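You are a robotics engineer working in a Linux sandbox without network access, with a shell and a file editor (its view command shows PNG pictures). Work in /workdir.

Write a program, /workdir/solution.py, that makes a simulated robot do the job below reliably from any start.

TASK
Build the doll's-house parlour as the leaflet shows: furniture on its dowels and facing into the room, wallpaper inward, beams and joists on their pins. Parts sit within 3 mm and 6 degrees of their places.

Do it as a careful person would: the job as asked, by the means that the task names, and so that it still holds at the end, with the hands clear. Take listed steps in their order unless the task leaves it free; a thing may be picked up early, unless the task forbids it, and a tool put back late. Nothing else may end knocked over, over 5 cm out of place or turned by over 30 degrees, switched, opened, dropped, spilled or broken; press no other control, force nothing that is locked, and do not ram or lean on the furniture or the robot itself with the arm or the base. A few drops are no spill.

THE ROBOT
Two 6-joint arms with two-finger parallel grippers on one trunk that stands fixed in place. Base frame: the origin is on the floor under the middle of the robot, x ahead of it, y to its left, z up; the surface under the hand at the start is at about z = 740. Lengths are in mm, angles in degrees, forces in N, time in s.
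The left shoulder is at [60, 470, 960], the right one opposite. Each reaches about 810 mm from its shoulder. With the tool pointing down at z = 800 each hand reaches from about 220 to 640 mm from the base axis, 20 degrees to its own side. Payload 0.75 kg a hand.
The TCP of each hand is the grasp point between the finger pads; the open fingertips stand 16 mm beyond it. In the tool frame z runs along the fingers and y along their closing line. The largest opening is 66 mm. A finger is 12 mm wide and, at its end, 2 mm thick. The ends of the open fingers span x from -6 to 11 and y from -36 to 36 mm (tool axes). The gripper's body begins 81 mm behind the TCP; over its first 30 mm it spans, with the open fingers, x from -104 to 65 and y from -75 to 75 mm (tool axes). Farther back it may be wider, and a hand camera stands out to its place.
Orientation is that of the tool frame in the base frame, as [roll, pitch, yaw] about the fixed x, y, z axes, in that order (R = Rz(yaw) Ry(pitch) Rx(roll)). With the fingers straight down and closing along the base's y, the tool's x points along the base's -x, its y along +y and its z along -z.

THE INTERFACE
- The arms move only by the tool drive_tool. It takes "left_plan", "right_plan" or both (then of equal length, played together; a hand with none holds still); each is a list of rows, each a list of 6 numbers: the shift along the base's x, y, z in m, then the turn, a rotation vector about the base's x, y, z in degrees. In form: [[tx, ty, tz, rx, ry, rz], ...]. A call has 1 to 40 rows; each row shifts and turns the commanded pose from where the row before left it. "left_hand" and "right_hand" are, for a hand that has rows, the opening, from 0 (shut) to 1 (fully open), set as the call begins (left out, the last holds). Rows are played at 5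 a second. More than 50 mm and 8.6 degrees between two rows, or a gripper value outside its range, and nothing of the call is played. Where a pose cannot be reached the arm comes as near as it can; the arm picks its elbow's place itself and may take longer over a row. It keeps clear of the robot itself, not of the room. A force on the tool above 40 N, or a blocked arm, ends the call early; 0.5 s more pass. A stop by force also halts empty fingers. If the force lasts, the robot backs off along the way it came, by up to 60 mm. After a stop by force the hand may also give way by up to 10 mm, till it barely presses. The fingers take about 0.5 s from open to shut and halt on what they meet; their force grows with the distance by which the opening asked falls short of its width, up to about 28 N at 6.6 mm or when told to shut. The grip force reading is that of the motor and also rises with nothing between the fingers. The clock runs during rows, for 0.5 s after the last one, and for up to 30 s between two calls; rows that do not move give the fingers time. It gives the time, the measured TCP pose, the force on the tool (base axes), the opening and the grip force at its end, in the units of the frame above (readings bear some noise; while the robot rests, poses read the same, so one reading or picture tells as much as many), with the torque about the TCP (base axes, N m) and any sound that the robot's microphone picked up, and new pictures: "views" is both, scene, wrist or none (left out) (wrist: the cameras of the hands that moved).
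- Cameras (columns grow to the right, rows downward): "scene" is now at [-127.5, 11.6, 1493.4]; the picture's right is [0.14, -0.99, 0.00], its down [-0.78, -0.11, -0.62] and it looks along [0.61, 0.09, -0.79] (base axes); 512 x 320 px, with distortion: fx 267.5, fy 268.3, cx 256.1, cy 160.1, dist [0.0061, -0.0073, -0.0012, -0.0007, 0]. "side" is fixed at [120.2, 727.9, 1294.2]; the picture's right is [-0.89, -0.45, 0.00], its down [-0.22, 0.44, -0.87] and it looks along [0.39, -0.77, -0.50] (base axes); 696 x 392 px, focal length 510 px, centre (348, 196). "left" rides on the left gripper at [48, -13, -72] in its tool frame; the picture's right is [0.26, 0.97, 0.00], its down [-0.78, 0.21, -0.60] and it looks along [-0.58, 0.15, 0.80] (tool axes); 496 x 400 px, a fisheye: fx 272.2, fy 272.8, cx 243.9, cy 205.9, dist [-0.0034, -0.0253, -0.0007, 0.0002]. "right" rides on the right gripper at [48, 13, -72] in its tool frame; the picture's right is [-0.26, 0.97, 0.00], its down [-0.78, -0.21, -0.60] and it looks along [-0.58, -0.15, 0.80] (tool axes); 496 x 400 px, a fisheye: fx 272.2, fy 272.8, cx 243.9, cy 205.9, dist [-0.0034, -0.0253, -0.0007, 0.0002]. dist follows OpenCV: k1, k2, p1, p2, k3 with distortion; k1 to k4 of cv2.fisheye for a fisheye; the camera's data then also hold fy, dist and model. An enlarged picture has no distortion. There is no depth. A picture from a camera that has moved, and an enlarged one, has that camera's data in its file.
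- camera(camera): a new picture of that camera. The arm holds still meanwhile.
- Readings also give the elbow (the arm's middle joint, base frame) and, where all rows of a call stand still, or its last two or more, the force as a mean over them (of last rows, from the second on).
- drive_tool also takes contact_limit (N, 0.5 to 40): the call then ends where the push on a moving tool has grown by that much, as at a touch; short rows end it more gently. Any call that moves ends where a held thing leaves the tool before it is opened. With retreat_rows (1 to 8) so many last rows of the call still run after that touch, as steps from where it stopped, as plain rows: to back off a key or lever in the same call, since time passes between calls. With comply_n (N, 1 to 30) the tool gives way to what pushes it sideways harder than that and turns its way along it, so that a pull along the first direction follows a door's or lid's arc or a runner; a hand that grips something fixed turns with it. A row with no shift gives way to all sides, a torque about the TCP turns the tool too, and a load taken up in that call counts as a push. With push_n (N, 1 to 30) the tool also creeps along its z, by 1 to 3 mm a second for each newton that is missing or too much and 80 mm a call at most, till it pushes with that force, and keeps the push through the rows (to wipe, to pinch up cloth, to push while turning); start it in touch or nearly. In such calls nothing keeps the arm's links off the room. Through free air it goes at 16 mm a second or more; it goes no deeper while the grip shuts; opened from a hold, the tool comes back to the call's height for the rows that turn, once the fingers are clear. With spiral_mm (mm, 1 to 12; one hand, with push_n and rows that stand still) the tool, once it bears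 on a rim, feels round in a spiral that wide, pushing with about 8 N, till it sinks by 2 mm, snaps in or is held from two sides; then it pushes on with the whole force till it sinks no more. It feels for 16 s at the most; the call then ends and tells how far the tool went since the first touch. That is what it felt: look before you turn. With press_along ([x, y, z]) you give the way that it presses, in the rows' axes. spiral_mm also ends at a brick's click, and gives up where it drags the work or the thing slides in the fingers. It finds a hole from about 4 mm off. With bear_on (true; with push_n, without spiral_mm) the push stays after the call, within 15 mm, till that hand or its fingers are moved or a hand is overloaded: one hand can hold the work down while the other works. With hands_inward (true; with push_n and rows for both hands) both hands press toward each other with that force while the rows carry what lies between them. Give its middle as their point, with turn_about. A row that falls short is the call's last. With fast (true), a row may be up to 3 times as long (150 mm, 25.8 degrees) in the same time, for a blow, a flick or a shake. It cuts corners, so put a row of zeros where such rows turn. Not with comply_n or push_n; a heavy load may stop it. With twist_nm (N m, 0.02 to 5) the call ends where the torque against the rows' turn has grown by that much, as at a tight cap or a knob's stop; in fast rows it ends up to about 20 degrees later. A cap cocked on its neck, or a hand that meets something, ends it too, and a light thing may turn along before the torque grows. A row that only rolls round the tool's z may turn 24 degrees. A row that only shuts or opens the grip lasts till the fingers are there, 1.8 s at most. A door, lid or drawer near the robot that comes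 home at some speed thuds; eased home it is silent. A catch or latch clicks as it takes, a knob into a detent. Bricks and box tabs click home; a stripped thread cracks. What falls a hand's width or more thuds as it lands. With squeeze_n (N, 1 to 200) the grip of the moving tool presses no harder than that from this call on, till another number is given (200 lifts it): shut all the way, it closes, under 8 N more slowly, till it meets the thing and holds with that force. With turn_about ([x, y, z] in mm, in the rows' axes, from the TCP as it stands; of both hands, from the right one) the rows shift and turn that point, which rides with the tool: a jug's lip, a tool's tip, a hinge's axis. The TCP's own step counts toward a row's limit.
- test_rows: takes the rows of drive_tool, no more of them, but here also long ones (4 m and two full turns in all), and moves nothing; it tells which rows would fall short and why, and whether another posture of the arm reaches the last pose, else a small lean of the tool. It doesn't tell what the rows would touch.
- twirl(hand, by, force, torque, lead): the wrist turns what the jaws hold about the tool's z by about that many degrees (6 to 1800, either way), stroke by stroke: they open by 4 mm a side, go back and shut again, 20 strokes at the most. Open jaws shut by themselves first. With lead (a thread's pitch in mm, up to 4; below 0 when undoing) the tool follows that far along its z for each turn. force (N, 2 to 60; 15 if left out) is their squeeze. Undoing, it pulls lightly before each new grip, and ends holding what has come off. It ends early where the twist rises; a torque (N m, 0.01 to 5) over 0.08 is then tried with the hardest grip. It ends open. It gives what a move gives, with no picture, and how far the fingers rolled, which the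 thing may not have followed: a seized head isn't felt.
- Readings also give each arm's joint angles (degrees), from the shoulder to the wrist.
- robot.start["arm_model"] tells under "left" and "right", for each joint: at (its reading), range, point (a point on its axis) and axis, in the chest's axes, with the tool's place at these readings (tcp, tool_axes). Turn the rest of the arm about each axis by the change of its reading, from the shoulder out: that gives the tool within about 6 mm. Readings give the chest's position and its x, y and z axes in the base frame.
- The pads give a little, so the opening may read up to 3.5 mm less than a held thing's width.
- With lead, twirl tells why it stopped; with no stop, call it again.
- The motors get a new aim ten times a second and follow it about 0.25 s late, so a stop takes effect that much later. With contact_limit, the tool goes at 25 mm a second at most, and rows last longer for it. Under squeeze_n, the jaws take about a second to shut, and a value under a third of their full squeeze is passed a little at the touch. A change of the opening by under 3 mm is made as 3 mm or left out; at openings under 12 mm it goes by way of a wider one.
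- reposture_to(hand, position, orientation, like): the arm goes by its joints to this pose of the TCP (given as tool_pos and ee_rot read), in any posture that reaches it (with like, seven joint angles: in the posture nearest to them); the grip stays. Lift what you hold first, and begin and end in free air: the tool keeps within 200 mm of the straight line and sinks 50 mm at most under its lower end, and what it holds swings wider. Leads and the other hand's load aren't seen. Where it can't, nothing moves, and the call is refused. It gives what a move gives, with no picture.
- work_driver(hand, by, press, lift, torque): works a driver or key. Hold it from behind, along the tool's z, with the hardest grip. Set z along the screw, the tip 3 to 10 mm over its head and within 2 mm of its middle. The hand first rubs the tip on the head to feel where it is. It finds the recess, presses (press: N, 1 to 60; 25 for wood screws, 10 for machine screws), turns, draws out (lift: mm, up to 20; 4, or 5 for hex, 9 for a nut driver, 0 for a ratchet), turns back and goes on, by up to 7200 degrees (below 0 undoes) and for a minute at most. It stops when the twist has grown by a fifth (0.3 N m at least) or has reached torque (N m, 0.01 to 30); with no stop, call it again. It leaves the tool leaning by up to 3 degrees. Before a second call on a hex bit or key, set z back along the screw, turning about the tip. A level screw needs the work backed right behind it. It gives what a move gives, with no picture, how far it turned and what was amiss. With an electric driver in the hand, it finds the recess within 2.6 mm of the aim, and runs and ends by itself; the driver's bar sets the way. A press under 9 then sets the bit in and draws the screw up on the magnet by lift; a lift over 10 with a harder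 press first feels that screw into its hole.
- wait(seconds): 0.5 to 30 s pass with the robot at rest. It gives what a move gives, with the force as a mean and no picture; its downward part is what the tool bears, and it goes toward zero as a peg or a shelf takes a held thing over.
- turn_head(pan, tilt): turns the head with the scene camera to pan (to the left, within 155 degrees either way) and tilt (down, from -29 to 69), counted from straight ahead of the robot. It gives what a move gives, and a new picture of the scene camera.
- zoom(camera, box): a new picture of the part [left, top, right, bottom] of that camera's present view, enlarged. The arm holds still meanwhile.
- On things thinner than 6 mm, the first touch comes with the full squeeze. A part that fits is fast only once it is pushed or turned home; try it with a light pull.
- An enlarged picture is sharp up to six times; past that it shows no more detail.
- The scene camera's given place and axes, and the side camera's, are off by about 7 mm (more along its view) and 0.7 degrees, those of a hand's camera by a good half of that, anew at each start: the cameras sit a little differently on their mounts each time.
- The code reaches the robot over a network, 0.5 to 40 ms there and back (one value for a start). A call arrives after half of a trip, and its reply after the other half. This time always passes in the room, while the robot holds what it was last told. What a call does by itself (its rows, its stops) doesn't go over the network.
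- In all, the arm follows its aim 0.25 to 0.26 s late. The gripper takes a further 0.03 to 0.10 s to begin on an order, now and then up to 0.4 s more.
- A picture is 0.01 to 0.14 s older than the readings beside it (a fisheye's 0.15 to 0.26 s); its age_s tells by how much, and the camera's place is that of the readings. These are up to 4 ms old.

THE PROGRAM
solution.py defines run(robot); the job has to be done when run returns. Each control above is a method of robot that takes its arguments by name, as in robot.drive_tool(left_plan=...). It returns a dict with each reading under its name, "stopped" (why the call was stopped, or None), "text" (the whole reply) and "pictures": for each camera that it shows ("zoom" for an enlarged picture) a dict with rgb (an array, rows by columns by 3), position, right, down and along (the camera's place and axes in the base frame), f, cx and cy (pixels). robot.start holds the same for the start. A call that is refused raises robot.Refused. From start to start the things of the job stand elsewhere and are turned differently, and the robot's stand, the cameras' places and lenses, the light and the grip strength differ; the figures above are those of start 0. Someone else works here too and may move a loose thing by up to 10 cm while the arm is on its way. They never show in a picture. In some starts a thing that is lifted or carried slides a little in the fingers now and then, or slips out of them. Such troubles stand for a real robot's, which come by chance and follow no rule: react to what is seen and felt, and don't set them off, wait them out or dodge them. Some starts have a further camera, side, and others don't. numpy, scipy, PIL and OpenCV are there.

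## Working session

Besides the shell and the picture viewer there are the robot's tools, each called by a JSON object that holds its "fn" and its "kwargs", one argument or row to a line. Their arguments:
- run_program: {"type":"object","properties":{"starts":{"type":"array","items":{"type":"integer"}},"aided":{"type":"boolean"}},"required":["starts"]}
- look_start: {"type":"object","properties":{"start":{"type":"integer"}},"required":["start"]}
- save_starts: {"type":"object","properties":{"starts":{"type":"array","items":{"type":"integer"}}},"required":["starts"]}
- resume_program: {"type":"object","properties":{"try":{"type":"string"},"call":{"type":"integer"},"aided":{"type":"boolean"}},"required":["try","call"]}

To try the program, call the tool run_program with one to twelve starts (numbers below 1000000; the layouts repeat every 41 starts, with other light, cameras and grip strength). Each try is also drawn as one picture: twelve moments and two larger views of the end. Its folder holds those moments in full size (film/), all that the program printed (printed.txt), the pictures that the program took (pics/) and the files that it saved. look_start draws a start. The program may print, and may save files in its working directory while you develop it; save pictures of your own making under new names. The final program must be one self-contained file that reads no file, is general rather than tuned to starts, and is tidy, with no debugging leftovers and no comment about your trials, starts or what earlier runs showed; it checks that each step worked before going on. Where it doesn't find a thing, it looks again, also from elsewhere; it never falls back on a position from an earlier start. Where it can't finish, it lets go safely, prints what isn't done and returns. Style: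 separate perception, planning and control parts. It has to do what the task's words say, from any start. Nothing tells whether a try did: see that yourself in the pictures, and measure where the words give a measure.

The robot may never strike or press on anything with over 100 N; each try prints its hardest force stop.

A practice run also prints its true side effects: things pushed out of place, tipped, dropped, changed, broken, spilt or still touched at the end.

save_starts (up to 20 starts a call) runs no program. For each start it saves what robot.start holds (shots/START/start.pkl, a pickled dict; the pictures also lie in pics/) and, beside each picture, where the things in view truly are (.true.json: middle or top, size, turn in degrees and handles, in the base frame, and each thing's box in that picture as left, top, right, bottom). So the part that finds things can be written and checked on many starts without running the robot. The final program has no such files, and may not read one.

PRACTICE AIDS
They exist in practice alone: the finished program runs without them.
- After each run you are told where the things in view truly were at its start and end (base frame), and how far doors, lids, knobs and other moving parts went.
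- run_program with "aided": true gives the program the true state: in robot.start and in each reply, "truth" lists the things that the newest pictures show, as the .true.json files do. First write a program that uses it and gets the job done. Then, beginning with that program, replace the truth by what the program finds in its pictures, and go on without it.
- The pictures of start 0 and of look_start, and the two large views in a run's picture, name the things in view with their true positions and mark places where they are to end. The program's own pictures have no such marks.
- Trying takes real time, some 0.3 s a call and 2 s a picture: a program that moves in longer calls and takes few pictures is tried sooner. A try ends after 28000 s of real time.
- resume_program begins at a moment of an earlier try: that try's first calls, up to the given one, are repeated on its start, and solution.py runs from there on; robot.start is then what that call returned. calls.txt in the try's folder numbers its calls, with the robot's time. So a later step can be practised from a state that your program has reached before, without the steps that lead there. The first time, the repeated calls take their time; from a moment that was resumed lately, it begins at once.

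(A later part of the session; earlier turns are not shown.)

```bash
cd /workdir && cat src/10_models.py src/15_arm.py
```

```text
# ======================================================================================
# Models. The kit frame has its origin under the middle of the parlour floor, on the mat,
# with x to the back of the room and y to its left. A part's own frame has x along its
# long side and its front towards -y, with the origin in the middle of its foot.
# ======================================================================================

GREEN, BENCH, PINE, OAK, DARK = (98, 128, 108), (180, 160, 106), (164, 138, 88), (202, 165, 90), (78, 70, 58)
RUG, CREAM, BLACK, DOWEL, WALNUT = (164, 71, 63), (215, 208, 148), (18, 17, 14), (205, 188, 130), (98, 71, 46)
PALE, WHITE, BLUE, RUBBER = (210, 196, 135), (220, 232, 208), (58, 77, 108), (30, 29, 26)

FLOOR_TOP, BENCH_TOP = 18.0, -10.0
MAT_X, MAT_Y = (-190.0, 130.0), (-400.0, 400.0)
MAT_CORNERS = np.array(slab(0, MAT_X, MAT_Y))
BENCH_X, BENCH_Y = (-240.0, 560.0), 645.0
SOCKETS = [(x, y) for x in (65, -65) for y in (100, -100)]
POST_HEIGHT, BEAM_HEIGHT = 110.0, 9.5


def both(size):
    return np.array([-size, size], float)


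def peg(x, y, z, radius, height, trust):
    return lathe(x, y, [(radius, z), (radius, z + height - 1.3), (radius - 0.9, z + height)], DOWEL, trust)


def patch(x, y, z, radius, colour):
    return lathe(x, y, [(radius, z), (radius, z + 0.05)], colour, 0.4)


def dial(x, y, z, radius, colour):
    return moved(patch(0, 0, 0, radius, colour), pose((x, y, z), turn(90 * X)))


def cushion(xs, ys, zs, bevel=1.5):
    spans = [(min(s), max(s)) for s in (xs, ys, zs)]
    points = [p for k in range(3) for p in itertools.product(
        *[(low, high) if j == k else (low + bevel, high - bevel) for j, (low, high) in enumerate(spans)])]
    return Solid(points, BLUE, 0.6)


def mat_shape():
    lines = [[(x, MAT_Y[0], 0), (x, MAT_Y[1], 0)] for x in 50 * np.arange(-3, 4) - 30.55]
    lines += [[(MAT_X[0], y, 0), (MAT_X[1], y, 0)] for y in 50 * np.arange(-7, 8) - 0.42]
    return Shape([box((-190, 129.2), both(399.85), (-0.05, 0), GREEN),
                  box((-189.99, 129.19), both(399.84), (BENCH_TOP, -0.02), (150, 110, 60))], lines)


DOWELS = [(52, 74), (52, 48), (52, 18), (52, -18), (53, -63), (-18, 32), (-8.84, -34.63), (-19.16, -49.37)]


def floor_shape():
    top = FLOOR_TOP - 0.15
    solids = [box(both(83.1), both(118), (0, top), DARK), box(both(83.11), both(94.75), (top - 0.01, top + 0.02), OAK),
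              box((-59.9, 19.8), (-76, 68.5), (top, top + 0.04), CREAM, 0.3),
              box((-58, 17.9), (-74.1, 66.6), (top, top + 0.06), RUG)]
    solids += [box(x + both(5.2), y + both(5.2), (top, top + 0.03), BLACK, 0.5) for x, y in SOCKETS]
    solids += [peg(x, y, top, 2.45, 6.6, 0.5) for x, y in DOWELS]
    for side in (-1, 1):
        solids += [box(side * np.array([84.1, 92]), both(60), (0, 7.5), PINE),
                   box(both(50), side * np.array([119, 127]), (0, 7.5), PINE)]
    border = [(x, y, top + 0.06) for x, y in ((-49.6, -65.7), (9.5, -65.7), (9.5, 58.2), (-49.6, 58.2))]
    return Shape(solids, [(border[k], border[k - 1]) for k in range(4)])


def wall_rack_shape():
    solids = []
    for x, side in itertools.product((-45.1, 24.8, 94.8), (-1, 1)):
        xs = x + side * np.array([3, 9.9])
        solids.append(box(xs, 272 + both(55.8), (0, 5.3), PINE))
        solids += [box(xs, 272 + end + both(3.8), (5.3, 17.3), PINE) for end in (-50, 50)]
    return Shape(solids)


BENCH_SHAPE = Shape([box(BENCH_X, both(BENCH_Y), (-40, BENCH_TOP), BENCH, 1e-9)])
POST_RACK = Body("post rack", Shape([box(-145 + both(16), 272 + both(96), (0, 14), PINE)]))
RAILS = Body("rails", Shape([box((-45, 113.9), y + both(3.9), (0, 7.8), PINE) for y in (-330, -220.3)]))
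FIXTURES = [Body("mat", mat_shape()), Body("floor", floor_shape()), Body("wall rack", wall_rack_shape()), POST_RACK, RAILS]


def fireplace_shape():
    return Shape([box(both(28), both(8.95), (0, 8.2), WHITE), box(both(28), both(8.95), (48.2, 51.8), WHITE),
                  box(both(26), (-4.9, 8.94), (38.2, 48.2), WHITE), box(both(16), (6.4, 8.93), (8.2, 38.2), (36, 36, 32))]
                 + [box((16 * s, 26 * s), (-4.9, 8.94), (8.2, 38.2), WHITE) for s in (-1, 1)])


def dresser_shape():
    return Shape([box(both(23), both(8.9), (0, 36.1), PALE), box(both(23), (-1.8, 8.9), (36.1, 76.2), PALE),
                  box(both(23), (-4.85, 8.9), (76.2, 78.9), PALE),
                  box(both(22.9), (-1.82, -1.8), (36.1, 76.2), (125, 115, 75), 0.3)]
                 + [dial(x, -1.82, z, 5, WHITE) for x in (-14.5, 0, 14.5) for z in (47.5, 66)])


def clock_shape():
    return Shape([box(both(10.9), both(7.8), (0, 7.8), WALNUT), box(both(9.9), both(6.6), (7.8, 22), WALNUT),
                  box(both(7.4), (-5.2, 6.2), (22, 64.4), WALNUT), box(both(9.9), both(6.8), (64.4, 84.9), WALNUT),
                  dial(0, -6.8, 74.5, 7.6, WHITE)])


def armchair_shape():
    return Shape([box(both(16.85), both(15.85), (0, 9.2), WALNUT), cushion(both(11), (-15.75, 9.2), (7.7, 18.6)),
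                  cushion(both(16.8), (9.2, 15.8), (7.7, 43.85))]
                 + [cushion((11 * s, 16.8 * s), (-15.75, 9.2), (7.7, 27.9)) for s in (-1, 1)])


def table_shape():
    return Shape([lathe(0, 0, [(13.65, 0), (13.65, 7.9)], WALNUT, sides=24), lathe(0, 0, [(5.6, 7.9), (5.6, 26)], WALNUT),
                  lathe(0, 0, [(20.95, 26), (20.95, 33)], (108, 80, 56), sides=24)])


def post_shape():
    corners = [box((2.8 * a, 8.75 * a), (2.8 * b, 8.75 * b), (0, POST_HEIGHT + 0.01), WALNUT) for a in (-1, 1) for b in (-1, 1)]
    return Shape(corners + [box(both(4.85), both(4.85), (0, POST_HEIGHT), (68, 48, 31), 0.3), peg(0, 0, POST_HEIGHT, 3, 11, 1),
                            box(both(4.8), both(4.8), (-11, 0), WALNUT)])


def wall_shape(half, paper, fittings):
    """A papered panel; fittings lists (half width, heights, how far proud, colour, trust)."""
    return Shape([box(both(half), both(2), (0, 107.6), PALE),
                  box(both(half + 0.01), (-2.02, -2), (32.9, 107.61), paper),
                  box(both(half + 0.01), (-2.02, -2), (-0.01, 32.9), (205, 215, 190))]
                 + [box(both(w), (-2 - proud, -2), zs, colour, trust) for w, zs, proud, colour, trust in fittings])


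def beam_shape():
    return Shape([box(both(108.8), both(9), (0, BEAM_HEIGHT), WALNUT)]
                 + [peg(x, 0, BEAM_HEIGHT, 2.35, 9.4, 0.6) for x in both(36)]
                 + [patch(x, 0, BEAM_HEIGHT, 3.6, (30, 24, 18)) for x in both(100)])


def joist_shape():
    return Shape([box(both(74), both(6.5), (0, 8.7), PALE)] + [patch(x, 0, 8.7, 2.95, (78, 66, 40)) for x in both(65)])


SHAPES = {
    "fireplace": fireplace_shape(), "dresser": dresser_shape(), "clock": clock_shape(),
    "armchair": armchair_shape(), "table": table_shape(), "post": post_shape(),
    "long wall": wall_shape(94.35, (232, 222, 128), [(17.8, (61.9, 87.6), 1.5, (200, 165, 65), 0.5),
                                                    (15.3, (64.4, 85.1), 1.52, (135, 175, 155), 0.4)]),
    "door wall": wall_shape(59.25, (215, 166, 152), [(18.8, (0.1, 82.5), 0.5, (102, 88, 62), 1)]),
    "window wall": wall_shape(59.25, (134, 177, 135), [(21.9, (34.2, 89.8), 1.5, WHITE, 1),
                                                      (18.9, (37.7, 86.3), 1.52, (125, 170, 195), 0.4)]),
    "beam": beam_shape(), "joist": joist_shape(), "post rack": POST_RACK.shape, "rails": RAILS.shape}

TURNS = {"table": 24, "post": 4, "beam": 2, "joist": 2}
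SYMMETRIES = {kind: np.array([upright(0, 0, 0, 360 * k / TURNS.get(kind, 1)) for k in range(TURNS.get(kind, 1))])
              for kind in SHAPES}


class Book(dict):
    """A table whose entries are worked out when first asked for."""

    def __init__(self, make):
        super().__init__()
        self.make = make

    def __missing__(self, key):
        self[key] = self.make(key)
        return self[key]


def finger_shape(side, trust, grow=0.0):
    """One finger in the tool frame, with the hand shut."""
    wider = both(grow)
    tip = slab(16 + grow, wider + (-1.1, 8.9), wider + (-0.1, 1.4))
    knuckle = slab(-34, wider + (-18.7, 18.7), wider + (4.7, 23.4))
    root = (slab(-34.01, wider + (-19.7, 20.7), wider + (4.2, 25)) + slab(-46, wider + (-27, 30), wider + (4, 27))
            + slab(-56, wider + (-27, 30), wider + (4.5, 27)) + slab(-78, (-20, 20), wider + (5, 28)))
    return Shape([Solid(np.array(tip + knuckle) * (1, side, 1), RUBBER, trust),
                  Solid(np.array(root) * (1, side, 1), RUBBER, 0)])


FINGERS = {side: finger_shape(side, 1) for side in (-1, 1)}
FINGER_MASKS = {side: finger_shape(side, 0, 1.2) for side in (-1, 1)}
FULL_OPENING = 66.0


# The arms. Joint angles q hold six values; all of these functions take stacks of them too.

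SIDES = {"left": 1, "right": -1}
SHOULDER, HEAD = np.array([60.0, 470.0, 960.0]), np.array([-125.0, 0, 1490])
LINKS = np.array([(0, 0, 0), (59.5, 0, 300), (0, 0, 300), (0, 0, 0), (0, 0, 0), (0, 0, 199.8)])
UPPER_ARM, ELBOW_KINK = np.hypot(59.5, 300), np.degrees(np.arctan2(59.5, 300))
JOINT_LOW, JOINT_HIGH = np.array([-90, -60, 15, -172, 11, -172]), np.array([110, 70, 174, 172, 124, 172])


def spin(axis, angle):
    """Rotation matrices about the coordinate axis of that index."""
    angle = np.radians(angle)
    R = np.zeros(np.shape(angle) + (3, 3))
    a, b = (axis + 1) % 3, (axis + 2) % 3
    R[..., axis, axis] = 1
    R[..., a, a] = R[..., b, b] = np.cos(angle)
    R[..., b, a], R[..., a, b] = np.sin(angle), -np.sin(angle)
    return R


def link_poses(side, q):
    """Pose of each link at its far end, in the base frame; the last one is the tool's."""
    q = np.asarray(q, float)
    poses = np.tile(np.eye(4), q.shape + (1, 1))
    R, p = np.eye(3), SHOULDER * (1, side, 1)
    for j, axis in enumerate((2, 1, 1, 2, 1, 2)):
        R = R @ spin(axis, q[..., j] * (-side if axis == 2 else 1))
        p = p + R @ LINKS[j]
        poses[..., j, :3, :3], poses[..., j, :3, 3] = R, p
    return poses


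def forward(side, q):
    return link_poses(side, q)[..., 5, :, :]


def joint_axes(side, links):
    return np.array([-side * T[:3, 2] if j in (0, 3, 5) else T[:3, 1] for j, T in enumerate(links)])


def joint_motions(side, q, pivot):
    """The twist about pivot that one degree of each joint makes, as columns."""
    links = link_poses(side, q)
    axes, points = joint_axes(side, links), links[[0, 0, 1, 2, 3, 4], :3, 3]
    return np.c_[np.radians(np.cross(axes, pivot - points)), axes].T


def gravity_levers(side, q):
    """For each joint, the torque of a unit weight at unit distance along upper arm, forearm and hand."""
    links = link_poses(side, q)
    along = np.array([unit(links[1, :3, :3] @ LINKS[1]), links[2, :3, 2], links[5, :3, 2]])
    return joint_axes(side, links) @ np.cross(Z, along).T * (np.arange(6)[:, None] <= (1, 2, 4))


def backward(side, T):
    """Joint angles, with the elbow up, for tool poses; beyond reach the elbow comes out straight."""
    wrist = T[..., :3, 3] - LINKS[5, 2] * T[..., :3, 2] - SHOULDER * (1, side, 1)
    heading = np.degrees(np.arctan2(wrist[..., 1], wrist[..., 0]))
    bend = np.arccos(np.clip(((wrist ** 2).sum(-1) - UPPER_ARM ** 2 - 300 ** 2) / (600 * UPPER_ARM), -1, 1))
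    shoulder = np.degrees(np.arctan2(np.hypot(wrist[..., 0], wrist[..., 1]), wrist[..., 2])
                          - np.arctan2(300 * np.sin(bend), UPPER_ARM + 300 * np.cos(bend))) - ELBOW_KINK
    elbow = np.degrees(bend) + ELBOW_KINK
    M = np.swapaxes(spin(2, heading) @ spin(1, shoulder + elbow), -1, -2) @ T[..., :3, :3]
    hand = np.degrees([np.arctan2(M[..., 1, 2], M[..., 0, 2]), np.arccos(np.clip(M[..., 2, 2], -1, 1)),
                       np.arctan2(M[..., 2, 1], -M[..., 2, 0])])
    return np.stack([-side * heading, shoulder, elbow, -side * hand[0], hand[1], -side * hand[2]], -1)


def within_limits(q, margin=0.0):
    return ((q > JOINT_LOW + margin) & (q < JOINT_HIGH - margin)).all(-1)


# The middle of the pads, in the tool frame, and how much wider than a part the fingers open.
PAD, PLAY = np.array([3.0, 0, 6.5]), 14.0


def hand_pieces(side, opening):
    """Corners of the convex pieces of a hand, in the tool frame; the two finger ends come first."""
    tip = slab(16, (-1.5, 9.5), (0, 2)) + slab(-34, (-19, 19), (3, 23.5))
    root = brick((-27, 30), (4, 28), (-34, -78))
    fingers = [(np.array(piece) + (0, opening / 2, 0)) * (1, s, 1) for piece in (tip, root) for s in (-1, 1)]
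    return np.array(fingers + [brick((-22, 30), both(77), (-77, -108)), brick((-120, -22), both(25), (-84, -140)),
                               brick((30, 65), both(13) - 13 * side, (-69, -105)),
                               brick((-42, 32), both(32), (-108, -225))], float)


def hand_blocks(side, opening):
    """The same hand as boxes along the tool's axes, with its tapering fingers cut in slices."""
    pieces, cuts = hand_pieces(side, opening), (0, 0.12, 0.27, 0.48, 0.72, 1)
    return np.vstack([[np.vstack([p[:4] + share * (p[4:] - p[:4]) for share in ends])
                       for p in pieces[:2] for ends in zip(cuts, cuts[1:])], pieces[2:]])


FOREARM = np.array([brick(both(28), both(32), (25, -320))], float)
UPPER_LINK = np.array([slab(25, both(38), both(44)) + slab(-300, both(38) - 59.5, both(44))], float)


def arm_mask(pieces):
    return Shape([Solid(corners, RUBBER, 0) for corners in pieces])


PALM_MASKS = {side: arm_mask(hand_pieces(side, 0)[4:]) for side in (-1, 1)}
LINK_MASKS = {1: arm_mask(UPPER_LINK), 2: arm_mask([*FOREARM, brick(both(46), both(48), (-215, -345))])}
```

```bash
cd /workdir && cat src/20_vision.py
```

```text
# ======================================================================================
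# Perception: pictures, and fitting models to their edges
# ======================================================================================

class View:
    """One picture with its lens, and the camera's pose."""

    def __init__(self, picture):
        axes = np.array([picture["right"], picture["down"], picture["along"]], float).T
        u, _, v = np.linalg.svd(axes)
        self.read_pose = pose(picture["position"], u @ v)
        self.pose = self.read_pose.copy()
        self.focal = np.array([picture["f"], picture.get("fy", picture["f"])], float)
        self.centre = np.array([picture["cx"], picture["cy"]], float)
        self.lens = np.array(picture.get("dist", np.zeros(5)), float)
        self.fisheye = picture.get("model") == "fisheye"
        self.rgb = np.asarray(picture["rgb"], np.float32)
        self.size = np.array(self.rgb.shape[1::-1])
        self.doubt, self.masks, self.tint = np.zeros((6, 6)), [], np.zeros(3)

    def slack(self, pivot):
        """Covariance, about pivot, of how far a model there may seem off in this view alone."""
        line = pivot - self.pose[:3, 3]
        slack = repivot(self.doubt, self.pose[:3, 3], pivot) + spread_of(0.08 + 0.1 * np.linalg.norm(line) / self.focal[0], 0.12)
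        slack[:3, :3] += np.outer(line, line) * 0.008 ** 2
        return slack

    def _bend(self, xy):
        """Lens distortion of ideal picture coordinates."""
        k, r2 = self.lens, (xy ** 2).sum(-1, keepdims=True)
        if self.fisheye:
            return xy * (1 + r2 * (k[0] + r2 * (k[1] + r2 * (k[2] + r2 * k[3]))))
        slant = k[[3, 2]]
        return (xy * (1 + r2 * (k[0] + r2 * (k[1] + r2 * k[4])))
                + 2 * xy * (xy @ slant)[..., None] + r2 * slant)

    def project(self, points):
        """Pixels of points; those behind the camera come out far outside the picture."""
        p = (np.asarray(points, float) - self.pose[:3, 3]) @ self.pose[:3, :3]
        r = np.hypot(p[..., :1], p[..., 1:2]) + 1e-9
        angle = np.arctan2(r, p[..., 2:])
        limit = 1.3 if self.fisheye or not self.lens.any() else 0.95
        xy = p[..., :2] / r * (angle if self.fisheye else np.tan(np.minimum(angle, limit)))
        return np.where(angle < limit, self._bend(xy) * self.focal + self.centre, -1e4)

    def rays(self, pixels):
        seen = (np.asarray(pixels, float) - self.centre) / self.focal
        xy = seen.copy()
        for _ in range(8 if self.lens.any() else 0):
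            xy += seen - self._bend(xy)
        if self.fisheye:
            angle = np.linalg.norm(xy, axis=-1, keepdims=True) + 1e-9
            local = np.concatenate([xy / angle * np.sin(angle), np.cos(angle)], -1)
        else:
            local = unit(np.concatenate([xy, np.ones_like(xy[..., :1])], -1))
        return local @ self.pose[:3, :3].T

    def inside(self, pixels, margin=4):
        ok = ((pixels > margin) & (pixels < self.size - 1 - margin)).all(-1)
        if self.fisheye:
            ok &= np.linalg.norm((pixels - self.centre) / self.focal, axis=-1) < 0.98
        return ok

    def sample(self, pixels, image=None):
        pixels = pixels.astype(np.float32)
        return cv2.remap(self.rgb if image is None else image, pixels[..., 0], pixels[..., 1],
                         cv2.INTER_LINEAR, borderMode=cv2.BORDER_REPLICATE)

    def balance(self, bodies):
        """Estimate exposure and colour cast from the known bodies in view, from the mat if it shows."""
        grid = np.stack(np.meshgrid(*[np.arange(6.0, n, 10) for n in self.size]), -1)
        hits = Hits(bodies, self.pose[:3, 3], self.rays(grid.reshape(-1, 2)))
        known = self.inside(grid).ravel() & (hits.body >= 0) & (hits.trust > 0)
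        for chosen in (known, known & (hits.albedo == GREEN).all(1)):
            if chosen.sum() > 16:
                self.tint = np.median((tone(self.sample(grid)).reshape(-1, 3) - tone(hits.colour))[chosen], 0)


SHADE = np.array([0.58, 0.56, 0.5])


class Hits:
    """What rays from one point meet first among some bodies."""

    def __init__(self, bodies, origin, rays):
        count = len(rays)
        nearness, self.trust = np.zeros(count), np.ones(count)
        self.body, self.face = np.full(count, -1), np.full(count, -1)
        self.normal, self.albedo = np.zeros((count, 3)), np.full((count, 3), np.nan)
        for index, body in enumerate(bodies):
            shape, R = body.shape, body.pose[:3, :3]
            towards = body.middle - origin
            reach = towards @ towards - shape.radius ** 2
            chosen = np.flatnonzero(rays @ towards > np.sqrt(reach)) if reach > 0 else np.arange(count)
            if not len(chosen):
                continue
            near, face = shape.cast((origin - body.pose[:3, 3]) @ R, rays[chosen] @ R)
            first = near > nearness[chosen]
            chosen, face = chosen[first], face[first]
            nearness[chosen], self.body[chosen], self.face[chosen] = near[first], index, face
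            self.normal[chosen] = shape.planes[face, :3] @ R.T
            self.albedo[chosen], self.trust[chosen] = shape.colours[face], shape.trust[face]
        self.distance = 1 / np.maximum(nearness, 1e-6)
        self.colour = self.albedo * (SHADE + (1 - SHADE) * np.maximum(self.normal[:, 2:], 0))


def tone(rgb):
    """Brightness and two hue values, in which exposure, colour cast and shade are offsets."""
    mix = np.array([[0.35, 0.45, 0.2], [1, -1, 0], [0.5, 0.5, -1]], np.float32)
    return np.log(np.maximum(rgb, 0) + 12) @ mix.T


def resemblance(tones, colours):
    """From 0 to 1: how well tones match colours that may lie in bright light or in deep shade."""
    light = tone(colours)[..., :1]
    lit = np.maximum(np.exp(tones[..., :1]) - 12, 1) / (np.exp(light) - 12)
    hue = (tones - tone(colours * lit))[..., 1:]
    excess = np.maximum(np.abs(tones[..., 0] - light[..., 0] + 0.2) - 0.35, 0)
    return np.exp(-0.5 * ((excess / 0.45) ** 2 + (hue[..., 0] / 0.085) ** 2 + ((hue[..., 1] - hue[..., 0]) / 0.11) ** 2))


class Outline:
    """Points on the visible edges of some bodies, with how each edge should look in a view.

    Sameness is how far the points of one edge err together, and so count for less.
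    """

    def __init__(self, view, bodies, others=(), spacing=4.0, most=1200, sameness=0.0):
        self.view, eye = view, view.pose[:3, 3]
        found = [self._candidates(index, body, spacing) for index, body in enumerate(bodies)]
        points, tangents, owner, trust, is_line, source = (np.concatenate(c) for c in zip(*found))
        pixels = view.project(points)
        keep = np.flatnonzero(view.inside(pixels))
        keep = keep[np.unique(np.linspace(0, len(keep) - 1, min(len(keep), 3 * most)).astype(int))]
        points, tangents, pixels, is_line = points[keep], tangents[keep], pixels[keep], is_line[keep]
        along = unit(view.project(points + 0.05 * tangents) - pixels)
        across = along[:, ::-1] * (1, -1)
        offsets = np.array([-2.6, -0.5, 0.5, 2.6])
        rays = view.rays(pixels + offsets[:, None, None] * across)
        hits = Hits(list(bodies) + list(others), eye, rays.reshape(-1, 3))
        colour, normal = hits.colour.reshape(4, -1, 3), hits.normal.reshape(4, -1, 3)
        distance = np.linalg.norm(points - eye, axis=1)
        nearest = hits.distance.reshape(4, -1)
        slack = 1 + 4 * distance / view.focal[0]
        own = hits.body.reshape(4, -1) == owner[keep]
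        visible = (own & (np.abs(nearest - distance) < 3 * slack))[1:3].any(0) & (nearest[1:3].min(0) > distance - 3 * slack)
        visible &= own.all(0) | ~own[1:3].all(0)
        blocked = (hits.trust.reshape(4, -1) == 0).any(0)
        tones = tone(colour)
        step = tones[2] - tones[1]
        unknown = np.isnan(step).any(1)
        differs = (unknown | (np.abs(step).max(1) > 0.06) | ((normal[1] * normal[2]).sum(1) < 0.6)
                   | (np.abs(nearest[1] - nearest[2]) > 6 * slack))
        change = np.nan_to_num(np.abs(tones[[0, 3]] - tones[[1, 2]])).max((0, 2))
        crowded = change > 0.08 + 0.25 * np.nan_to_num(np.abs(step).max(1))
        good = np.flatnonzero(visible & ~blocked & np.where(is_line, ~differs & ~crowded, differs))
        good = good[np.unique(np.linspace(0, len(good) - 1, min(len(good), most)).astype(int))]
        self.points, self.pixels, self.across = points[good], pixels[good], across[good]
        self.step, self.is_line, self.distance = step[good], is_line[good], distance[good]
        self.colours, self.own = colour[1:3, good], own[1:3, good]
        _, edge, length = np.unique(source[keep][good], return_inverse=True, return_counts=True)
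        self.trust = trust[keep][good] * np.where(crowded[good], 0.35, 1) / (1 + sameness * length[edge])
        sheet = np.cross(rays[1], tangents)[good]
        self.gradient = sheet / ((sheet * (rays[2] - rays[1])[good]).sum(1) * self.distance + 1e-12)[:, None]

    def _candidates(self, index, body, spacing):
        shape, view = body.shape, self.view
        eye = apply(inverse(body.pose), view.pose[:3, 3])
        facing = shape.planes[:, :3] @ eye + shape.planes[:, 3] > 0
        a, b = facing[shape.edges[:, 2]], facing[shape.edges[:, 3]]
        trust = shape.trust[shape.edges[:, 2]]
        chosen = np.flatnonzero(((a != b) | (a & shape.creased)) & (trust > 0))
        ends = np.vstack([shape.points[shape.edges[chosen, :2]], shape.lines])
        trust = np.r_[trust[chosen], np.full(len(shape.lines), 0.6)]
        name = np.r_[chosen, -1 - np.arange(len(shape.lines))]
        run = ends[:, 1] - ends[:, 0]
        sweep = np.arccos(np.clip((unit(ends[:, 0] - eye) * unit(ends[:, 1] - eye)).sum(1), -1, 1))
        count = np.floor(sweep * view.focal[0] / spacing + name * 0.618 % 1).astype(int)
        edge = np.repeat(np.arange(len(ends)), count)
        share = (np.arange(len(edge)) - np.repeat(np.cumsum(count) - count, count) + 0.5) / count[edge]
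        return (apply(body.pose, ends[edge, 0] + share[:, None] * run[edge]),
                unit(run[edge]) @ body.pose[:3, :3].T, np.full(len(edge), index), trust[edge],
                name[edge] < 0, name[edge])

    def __len__(self):
        return len(self.points)

    def search(self, reach):
        """Find, for each point, the places across its edge where the picture may show that edge, and their odds."""
        self.offsets = np.arange(-reach - 3, reach + 3.1, 0.5)
        grid = self.pixels[:, None] + self.offsets[:, None] * self.across[:, None]
        along = self.across[:, None, ::-1] * (1, -1)
        strips = [self.view.sample(grid + k * along) for k in (-2, 0, 2)]
        rgb = sum(strips) / 3
        tones = tone(gaussian_filter1d(rgb, 1.0, axis=1)) - self.view.tint
        slope = np.linalg.norm(gaussian_filter1d(rgb, 1.3, axis=1, order=1), axis=2)
        light = rgb[self.is_line].sum(2)
        slope[self.is_line] = -gaussian_filter1d(light - light.mean(1, keepdims=True), 2.6, axis=1, order=2, truncate=6)
        left, right = np.roll(slope, 1, 1), np.roll(slope, -1, 1)
        self.place = self.offsets + 0.25 * (left - right) / np.minimum(left + right - 2 * slope, -1e-6)
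        i, j = np.nonzero((slope > left) & (slope >= right) & (np.abs(self.offsets) <= reach) & self.view.inside(grid, 1))
        askew = np.linalg.norm(gaussian_filter1d(strips[2] - strips[0], 1.3, axis=1)[i, j], axis=1) / 8
        ridge = np.maximum(tones[i, j, 0] - np.maximum(tones[i, j - 6, 0], tones[i, j + 6, 0]), 0)
        self.odds = np.zeros(slope.shape)
        self.odds[i, j] = np.where(self.is_line[i], 1.5 * (ridge ** 2 / (ridge ** 2 + 0.0015)) ** 2,
                                   self._odds(i, tones[i, [j - 4, j + 4]], askew / (np.abs(slope[i, j]) + 1e-6)))
        return self

    def _odds(self, points, sides, slant):
        """The odds that steps in the picture are the edges of some points, given the tones on their two sides."""
        jump, expected, colours, own = sides[1] - sides[0], self.step[points], self.colours[:, points], self.own[:, points]
        power = ((jump * (1, 1.5, 1)) ** 2).sum(1)
        spread = (0.8, 0.1, 0.14) + 0.35 * np.abs(expected) + 0.06 * np.abs(expected[:, :1])
        misfit = np.nan_to_num((((jump - 0.85 * expected) / spread) ** 2).sum(1), nan=1.5)
        agreement = np.tanh(jump[:, 0] / 0.15) * np.tanh(expected[:, 0] / 0.4) + np.tanh((jump * expected)[:, 1:].sum(1) / 0.02)
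        alike = np.nan_to_num(resemblance(sides, colours), nan=0.4)
        spilt = np.nan_to_num(resemblance(sides, colours[::-1])) * ~(np.abs(expected).max(1) < 0.01)
        return np.exp(3.3 * power / (power + 0.012) + 1.2 * power / (power + 0.15) + 1.6 / (1 + slant ** 2)
                      + 1.7 * np.exp(-0.35 * misfit) + 0.55 * np.nan_to_num(agreement)
                      + 1.8 * np.where(own, alike, 1).min(0) + (~own * (1.25 * alike - 2.2 * spilt)).sum(0) - 8.1)

    def jacobian(self, pivot):
        """Pixels that each point moves across its edge per mm and per degree about pivot."""
        return np.c_[self.gradient, np.radians(np.cross(self.points - pivot, self.gradient))]

    def match(self, predicted, width):
        """For each point: where its edge lies, near the predicted offset, and the odds that it shows there."""
        weight = self.odds * np.exp(-((self.place - predicted[:, None]) / width) ** 2)
        odds = weight.sum(1)
        return (weight * self.place).sum(1) / (odds + 1e-12), odds

    def support(self, predicted, width):
        """How well the picture backs each row of predicted offsets."""
        blurred = maximum_filter1d(np.log(1 + self.odds / 0.05) / 3, 2 * int(width) + 1, axis=1)
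        blurred = gaussian_filter1d(blurred, max(width, 0.8), axis=1)
        blurred[:, [0, -1]] = 0
        index = np.clip(np.rint((predicted - self.offsets[0]) * 2), 0, len(self.offsets) - 1).astype(int)
        return blurred[np.arange(len(self)), index] @ self.trust


class Fit:
    """A rigid motion about a pivot that brings model edges onto picture edges.

    Slacks hold, for each outline, the covariance of what its view alone may be off by. Backing is
    above 0 as far as the pictures show the edges there, and below 0 as far as they don't.
    """

    def __init__(self, outlines, slacks, pivot, prior, offset, widths, start):
        self.twist, self.own = start, np.zeros((len(outlines), 6))
        jacobians = [o.jacobian(pivot) for o in outlines]
        for width in widths:
            grams, pulls, self.counts, backing = [], [], [], 0.0
            for outline, J, slack, own in zip(outlines, jacobians, slacks, self.own):
                place, odds = outline.match(J @ (self.twist + own), width)
                sure = odds / (odds + 0.08)
                backing += np.log((odds + 0.04) / 0.15) @ outline.trust
                weighted = J.T * sure * outline.trust / (1.5 * width ** 2)
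                damping = np.linalg.inv(np.eye(6) + weighted @ J @ slack)
                grams.append(damping @ weighted @ J)
                pulls.append(damping @ weighted @ place)
                self.counts.append(float(sure @ outline.trust))
            self.information = sum(grams)
            self.twist = np.linalg.solve(self.information + prior, sum(pulls) - prior @ offset)
            self.own = [slack @ (pull - gram @ self.twist) for slack, pull, gram in zip(slacks, pulls, grams)]
        self.covariance = np.linalg.inv(self.information + prior)
        self.count, self.backing, self.size = sum(self.counts), backing, sum(o.trust.sum() for o in outlines)
        self.worth = 0.6 * backing - 0.5 * (offset + self.twist) @ prior @ (offset + self.twist)
        self.share = self.count / max(self.size, 1e-6)
        self.motion = motion(self.twist, pivot)


def align(outline_of, move, pivot, covariance, rounds=4, slack_of=lambda view: np.zeros((6, 6))):
    """Fit edges, given the covariance of the motion about pivot that may be needed.

    outline_of() gives the present outlines and move(M) shifts the model by M.
    Returns the last Fit, or None where too little of the model is in view.
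    """
    prior, total, fit = np.linalg.inv(covariance), np.eye(4), None
    doubt, random = covariance, np.random.default_rng(0)
    for _ in range(rounds):
        outlines = [o for o in outline_of() if len(o) >= 8]
        if not outlines:
            return None
        jacobians, slacks = [o.jacobian(pivot) for o in outlines], [slack_of(o.view) for o in outlines]
        J = np.vstack(jacobians)
        spread = np.percentile(np.sqrt(((J @ doubt) * J).sum(1)), 80)
        loose = max(np.median(np.sqrt(((j @ slack) * j).sum(1))) for j, slack in zip(jacobians, slacks))
        for o in outlines:
            o.search(int(np.clip(2.6 * np.hypot(spread, loose) + 2, 4, 48)))
        offset = twist_of(total, pivot)
        starts, width = [np.zeros(6)], max(spread, 1.0)
        if spread > 1.5:
            starts, width = _likely_twists(outlines, jacobians, doubt, spread, random), 1.5 + spread / 12
        widths = np.geomspace(1.3 * np.hypot(width, min(loose, 2)), 0.7, 6)
        fits = [Fit(outlines, slacks, pivot, prior, offset, widths, start) for start in starts]
        fit = max(fits, key=lambda f: f.worth)
        move(fit.motion)
        total = fit.motion @ total
        travel = np.percentile(np.abs(J @ fit.twist), 90)
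        if travel < 0.7 and spread < 3:
            break
        doubt = doubt * min(1.0, (0.5 + 0.2 * travel) / max(spread, 1e-6)) ** 2
    return fit


def _likely_twists(outlines, jacobians, covariance, spread, random):
    """Search the motions that the covariance allows; returns the few best that differ."""
    root, J = np.linalg.cholesky(covariance), np.vstack(jacobians)
    units = random.normal(size=(int(np.clip(250 * spread, 500, 4000)), 6)) * 1.15
    units[0] = 0
    best = units[:1]
    for share, width in ((0.3, 0.3), (0.12, 0.18), (0.05, 0.08), (0, 0.05)):
        twists = units @ root.T
        value = sum(o.support((twists @ j.T).astype(np.float32), max(1.0, width * spread * 2))
                    for o, j in zip(outlines, jacobians)) - (units ** 2).sum(1)
        best = units[np.argsort(-value)[:40]]
        units = np.vstack([best, np.repeat(best, 15, 0) + share * random.normal(size=(600, 6))])
    kept = []
    for twist in best @ root.T:
        if all(np.std(J @ (twist - other)) > 1.5 for other in kept):
            kept.append(twist)
    return kept[:4]


def spread_of(shift, angle):
    """Covariance of a motion from the deviations of its shifts and turns."""
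    return np.diag(np.r_[np.broadcast_to(shift, 3), np.broadcast_to(angle, 3)].astype(float) ** 2)


def locate_camera(view, landmarks, others, covariance, carried=()):
    """Correct view.pose, and the bodies carried with the camera, by bodies whose poses are known."""
    def move(M):
        for thing in (view, *carried):
            thing.pose = inverse(M) @ thing.pose

    return align(lambda: [Outline(view, landmarks, [*others, *carried])], move, view.pose[:3, 3].copy(), covariance)


def repivot(covariance, old, new):
    """The covariance of a motion about one pivot, as that about another."""
    A = np.eye(6)
    A[:3, 3:] = np.radians(np.cross(np.eye(3), new - old)).T
    return A @ covariance @ A.T
```

```bash
cd /workdir && cat src/22_reckon.py src/23_world.py src/24_kit.py src/26_eyes.py
```

```text
class Reckoning:
    """Where the kit and the hands truly are, given what the motors read.

    A Kalman filter learns the kit's place and each arm's errors (of its joints' zeros, gears
    and sag, and of its links) from what the hand cameras see. It also follows a remainder that
    holds only near the present posture.
    """

    ARM = np.r_[[1.6] * 6, [0.5] * 12, [0.3] * 6, [0.06] * 3, [0.12] * 3, [1.0] * 8, [0.5] * 3]
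    FLEETING = np.r_[24:30, 38:41]

    def __init__(self, kit):
        self.first_kit, self.last = kit, {}
        self.covariance = np.diag(np.r_[12, 12, 12, 0.8, self.ARM, self.ARM] ** 2)
        self.state = np.zeros(len(self.covariance))

    @property
    def kit(self):
        return pose(self.first_kit[:3, 3] + self.state[:3], turn(self.state[3] * Z) @ self.first_kit[:3, :3])

    def shift_kit(self, M):
        self.first_kit = pose(self.first_kit[:3, 3] + self.kit[:3, :3] @ M[:3, 3], self.first_kit[:3, :3] @ M[:3, :3])

    def _slots(self, side):
        return 4 + np.arange(len(self.ARM)) + (side < 0) * len(self.ARM)

    @staticmethod
    def _features(side, q):
        links, angle = link_poses(side, q), np.radians(q - (30, 35, 75, 0, 60, 0))
        sag = gravity_levers(side, q) @ (1.0, 0.55, 0.4)
        bend = np.hstack([np.diag(f) for f in (np.ones(6), np.sin(angle), np.cos(angle) - 1, sag, np.ones(6))])
        return bend, np.c_[np.eye(3), links[1, :3, 2], links[2, :3, 2], links[5, :3, :3], np.eye(3)]

    def errors(self, side, q):
        """What has to be added to the joint angles, and then to the tool's position."""
        bend, shift = self._features(side, q)
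        state = self.state[self._slots(side)]
        return bend @ state[:30], shift @ state[30:]

    def tool(self, side, q):
        """The tool's pose in the kit frame at these readings."""
        bend, shift = self.errors(side, q)
        return inverse(self.kit) @ shifted(forward(side, q + bend), shift)

    def readings(self, side, tool):
        """The readings at which the tool has this pose in the kit frame."""
        goal = self.kit @ tool
        q = backward(side, goal)
        for _ in range(3):
            bend, shift = self.errors(side, q)
            q = backward(side, shifted(goal, -shift)) - bend
        return q

    def arrive(self, side, q):
        kept = np.exp(-np.linalg.norm(q - self.last.get(side, q)) / 40)
        self.last[side], slots = q, self._slots(side)[self.FLEETING]
        self.state[slots] *= kept
        self.covariance[slots] *= kept
        self.covariance[:, slots] *= kept
        self.covariance[slots, slots] += (1 - kept ** 2) * self.ARM[self.FLEETING] ** 2

    def _sensitivity(self, side, q, pivot):
        bend, shift = self._features(side, q)
        kit, H = self.kit, np.zeros((6, len(self.state)))
        H[:3, :3], H[:, 3] = -np.eye(3), -np.r_[np.radians(np.cross(Z, apply(kit, pivot) - kit[:3, 3])), Z]
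        H[:, self._slots(side)] = np.c_[joint_motions(side, q + self.errors(side, q)[0], apply(kit, pivot)) @ bend,
                                        np.vstack([shift, 0 * shift])]
        return np.kron(np.eye(2), kit[:3, :3].T) @ H

    def doubt(self, side, q, pivot):
        """Covariance of the hand's pose, as a motion about pivot."""
        H = self._sensitivity(side, q, pivot)
        return H @ self.covariance @ H.T + spread_of(0.25, 0.07)

    def learn(self, side, q, pivot, twist, information):
        """Take in that the hand was seen to lie off by twist."""
        prior = self.doubt(side, q, pivot)
        gain = self.covariance @ self._sensitivity(side, q, pivot).T @ np.linalg.inv(prior)
        self.state += gain @ twist
        self.covariance -= gain @ (prior - np.linalg.inv(np.linalg.inv(prior) + information)) @ gain.T


class Hold:
    """A hand's grasp on a part, as the tool's pose in the part's frame."""

    def __init__(self, hand, grasp, width, weakness):
        self.hand, self.grasp, self.width, self.weakness = hand, grasp, width, weakness

    @property
    def opening(self):
        return min(self.width + PLAY, FULL_OPENING)

    @property
    def gripping(self):
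        return self.hand.opening > max(self.width - 6, 0.8)


class Part(Body):
    """A loose part: where it is, how it is held, and which place it fills."""

    def __init__(self, kind, at):
        super().__init__(kind, SHAPES[kind], at)
        self.hold, self.place = None, None

    @property
    def holder(self):
        return self.hold and self.hold.hand

    @property
    def corners(self):
        return apply(self.pose, self.shape.points)


class World:
    """What is known of the bench and the arms, in the kit frame. The mat can slide, so the bench has a pose too."""

    def __init__(self, kit, hands):
        self.reckoning, self.hands, self.parts = Reckoning(kit), hands, []
        self.bench = Body("bench", BENCH_SHAPE)
        self.fixtures = FIXTURES + [self.bench]

    def shift_kit(self, M):
        """Take in that the mat has slid by a motion, with all that is on it."""
        self.reckoning.shift_kit(M)
        for thing in [self.bench] + [part for part in self.parts if part.corners[:, 2].min() < BENCH_TOP / 2]:
            thing.pose = inverse(M) @ thing.pose
        self.refresh()

    def tool(self, hand):
        return self.reckoning.tool(hand.side, hand.q)

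    def links(self, hand):
        bend, shift = self.reckoning.errors(hand.side, hand.q)
        return inverse(self.reckoning.kit) @ pose(shift) @ link_poses(hand.side, hand.q + bend)

    def other(self, hand):
        return next(h for h in self.hands if h is not hand)

    def load(self, hand):
        return next((part for part in self.parts if part.holder is hand), None)

    def held(self):
        return [part for part in self.parts if part.hold]

    def loose(self):
        return [part for part in self.parts if not part.hold and not part.place]

    def besides(self, *things):
        """The fixtures and the parts, but for some."""
        return [thing for thing in self.fixtures + self.parts if thing not in things]

    def vacant(self, slot):
        return all(np.linalg.norm(gap(slot, part.pose)[:3] * (1, 0.4, 1)) > 15 for part in self.parts)

    def unseat(self, part):
        if part.place:
            part.place.part, part.place = None, None

    def forget(self, part):
        self.unseat(part)
        self.parts.remove(part)

    def refresh(self, _reply=None):
        for hand in self.hands:
            self.reckoning.arrive(hand.side, hand.q)
        for part in self.held():
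            part.pose = self.tool(part.holder) @ inverse(part.hold.grasp)

    def put(self, part, at):
        """Give a part a new pose. If it is held, it rides with the hand from there on."""
        part.pose = at
        if part.hold:
            part.hold.grasp = inverse(at) @ self.tool(part.holder)

    def finger_masks(self, hand, tool=None):
        tool = self.tool(hand) if tool is None else tool
        return [Body("finger", FINGER_MASKS[s], tool @ pose((0, s * hand.opening / 2, 0))) for s in (-1, 1)]

    def arm_masks(self, hand):
        links = self.links(hand)
        return (self.finger_masks(hand) + [Body("palm", PALM_MASKS[hand.side], links[5])]
                + [Body("link", shape, links[k]) for k, shape in LINK_MASKS.items()])


def find_kit(view):
    """The kit's pose in the frame of view.pose, from a picture of the whole bench; None if it isn't there."""
    cell, bench = 6.0, Body("bench", BENCH_SHAPE)
    xs, ys = np.meshgrid(np.arange(-100, 1200, cell), np.arange(-900, 900, cell), indexing="ij")
    pixels = view.project(np.dstack([xs, ys, np.full_like(xs, 755)]))
    hues = np.ascontiguousarray(tone(view.sample(pixels))[..., 1:], np.float32)
    us, vs = np.meshgrid(np.arange(-432, 433, cell), np.arange(-432, 433, cell), indexing="ij")
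    eye = np.array([0, 0, 5000.0])
    plan = Hits(FIXTURES + [bench], eye, unit(np.dstack([us, vs, 0 * us]).reshape(-1, 3) - eye))
    pattern = np.nan_to_num(tone(plan.colour)[:, 1:]).reshape(us.shape + (2,)).astype(np.float32)
    region = ((us > MAT_X[0] - 30) & (us < MAT_X[1] + 30) & (np.abs(vs) < MAT_Y[1] + 30)).astype(np.float32)
    pattern = (pattern - pattern[region > 0].mean(0)) * region[..., None]
    best, middle = (0, None), (len(us) - 1) / 2
    for yaw in range(-90, 91, 5):
        turned = cv2.warpAffine(pattern, cv2.getRotationMatrix2D((middle, middle), yaw, 1), us.shape)
        _, score, _, (column, row) = cv2.minMaxLoc(cv2.matchTemplate(hues, turned, cv2.TM_CCORR))
        if score > best[0]:
            best = score, upright(xs[row, 0] + middle * cell, ys[0, column] + middle * cell, 750, yaw)
    if best[1] is None:
        return None
    read = view.pose
    view.pose = inverse(best[1]) @ read
    view.balance(FIXTURES)

    def move(M):
        view.pose = inverse(M) @ view.pose

    fit = align(lambda: [Outline(view, FIXTURES, [bench])], move, np.zeros(3), spread_of(9, (0.7, 0.7, 2)), rounds=6)
    if fit is None or fit.share < 0.4:
        return None
    level = turn(yaw_of(read @ inverse(view.pose)) * Z)
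    return pose(read[:3, 3] - level @ view.pose[:3, 3], level)


class Eyes:
    """Takes pictures, and corrects the world by them."""

    def __init__(self, link, world, head_view):
        self.link, self.world, self.head_view = link, world, head_view
        self.head_view.doubt = repivot(spread_of((1, 1, 2), 0.15), np.zeros(3), head_view.pose[:3, 3])
        self.mounts, self.lenses = {}, {}

    def calibrate(self, hand, replies):
        """Find how a hand's camera sits on it, from pictures of its fingers at several openings."""
        views = [View(reply["pictures"][hand.name]) for reply in replies]
        given = inverse(hand.read_tool) @ views[-1].read_pose
        fingers = [[Body("finger", FINGERS[s], pose((0, s * reply[hand.name + "_opening"] / 2, 0))) for s in (-1, 1)]
                   for reply in replies]
        for view, pair in zip(views, fingers):
            view.pose = given
            view.balance(pair)

        def move(M):
            for view in views:
                view.pose = inverse(M) @ view.pose

        fit = align(lambda: [Outline(v, f, (), 3) for v, f in zip(views, fingers)], move, given[:3, 3], spread_of(4, 0.4), 6)
        good = fit is not None and fit.share > 0.4
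        self.mounts[hand], self.lenses[hand] = views[0].pose if good else given, views[0]
        return good

    def _settle(self, view, doubt, others, carried=()):
        """Correct a view's pose by the fixtures in it. Returns the Fit, or None if they don't show."""
        before, view.doubt = view.pose, doubt
        view.balance([*FIXTURES, *others, *carried])
        fit = locate_camera(view, FIXTURES, others, doubt, carried)
        if fit is None or fit.count < 20 or fit.share < 0.3:
            view.pose = before
            return None
        view.doubt = np.linalg.inv(np.linalg.inv(doubt) + fit.information / 4)
        return fit

    def from_hand(self, hand, reply=None):
        """A view from a hand's camera; this also corrects the reckoning of that arm."""
        world = self.world
        view = View((reply or self.link.call("camera", camera=hand.name))["pictures"][hand.name])
        view.pose = before = world.tool(hand) @ self.mounts[hand]
        load, pivot = world.load(hand), before[:3, 3]
        carried = world.finger_masks(hand) + ([Body(load.name, load.shape, load.pose)] if load else [])
        others = world.besides(load, *FIXTURES) + world.arm_masks(world.other(hand))
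        fit = self._settle(view, world.reckoning.doubt(hand.side, hand.q, pivot), others, carried)
        if fit:
            world.reckoning.learn(hand.side, hand.q, pivot, gap(before, view.pose), fit.information / 8)
            world.refresh()
        view.masks = world.finger_masks(hand) + world.arm_masks(world.other(hand))
        return view

    def _zoom(self, points):
        head, world = self.head_view, self.world
        pixels = head.project(points)
        half = max((np.ptp(pixels, axis=0) / 2 + 12) / head.size).clip(0.5 / 5.5, 0.5) * head.size
        middle = np.clip((pixels.min(0) + pixels.max(0)) / 2, half, head.size - half)
        frame = np.rint(np.r_[middle - half, middle + half]).astype(int).tolist()
        view = View(self.link.call("zoom", camera="scene", box=frame)["pictures"]["zoom"])
        view.pose = head.pose @ inverse(head.read_pose) @ view.read_pose
        view.masks = [mask for hand in world.hands for mask in world.arm_masks(hand)]
        return view

    def from_head(self, points):
        """An enlarged view from the head, of the region round some points."""
        view = self._zoom(points)
        self._settle(view, self.head_view.doubt, self.world.besides(*FIXTURES) + view.masks)
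        return view

    def calibrate_head(self):
        view = self.from_head(MAT_CORNERS)
        self.head_view.pose = view.pose @ inverse(view.read_pose) @ self.head_view.read_pose

    def shift_kit(self, M):
        self.world.shift_kit(M)
        self.head_view.pose = inverse(M) @ self.head_view.pose

    def follow_kit(self):
        """Measure how far the mat has slid on the bench. Returns whether it was found."""
        view = self._zoom(MAT_CORNERS)
        before, others = view.pose, self.world.besides(*FIXTURES) + view.masks
        for spread in (2.5, 16):
            doubt = repivot(spread_of((spread, spread, 0.02), (0.005, 0.005, spread / 6)), np.zeros(3), before[:3, 3])
            view.pose = before
            fit = self._settle(view, doubt, others)
            if fit and fit.share > 0.6:
                self.shift_kit(upright(*(before @ inverse(view.pose))[:2, 3], 0, yaw_of(before @ inverse(view.pose))))
                return True
        return False

    def _outline(self, view, part):
        return Outline(view, [part], self.world.besides(part) + view.masks, 3.0, 500, 0.04)

    def try_fit(self, part, views, doubt):
        """Fit a part to some views, without changing it. Returns the pose, and the Fit unless the part is hidden."""
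        before, pivot = part.pose, part.middle

        def move(M):
            part.pose = M @ part.pose

        fit = align(lambda: [self._outline(view, part) for view in views], move, pivot, doubt,
                    slack_of=lambda view: view.slack(pivot))
        after, part.pose = part.pose, before
        return after, fit

    def _information(self, view, part):
        """What a view would tell of a part's pose, as an inverse covariance about its middle."""
        outline = self._outline(view, part)
        J = outline.jacobian(part.middle)
        gram = (J.T * outline.trust * np.clip(np.nan_to_num(np.abs(outline.step).max(1), nan=0.2) / 0.5, 0, 1) ** 2) @ J / 2
        return np.linalg.inv(np.eye(6) + gram @ view.slack(part.middle)) @ gram

    def best_vantage(self, hand, vantages, part, views):
        """Of some (cost, tool pose), the pose from which a hand's camera adds most to the views of a part's foot."""
        world, low, high = self.world, part.shape.low, part.shape.high
        known = np.linalg.inv(spread_of(2, 2)) + sum(self._information(view, part) for view in views)
        feet = apply(part.pose, [(low[0], 0, low[2]), (high[0], 0, low[2])])

        def blur(vantage):
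            cost, tool = vantage
            view, fingers = copy.copy(self.lenses[hand]), world.finger_masks(hand, tool)
            view.pose, view.masks = tool @ self.mounts[hand], fingers + world.arm_masks(world.other(hand))
            J = Outline(view, FIXTURES, world.besides(*FIXTURES) + view.masks, 16, 150).jacobian(view.pose[:3, 3])
            view.doubt = np.linalg.inv(np.linalg.inv(spread_of(1, 0.25)) + J.T @ J / 3)
            doubt = np.linalg.inv(known + self._information(view, part))
            return sum(np.sqrt(np.diag(repivot(doubt, part.middle, foot))[:3] @ (1, 1, 0.4)) for foot in feet) + 0.03 * cost

        return min(vantages, key=blur)[1]
```

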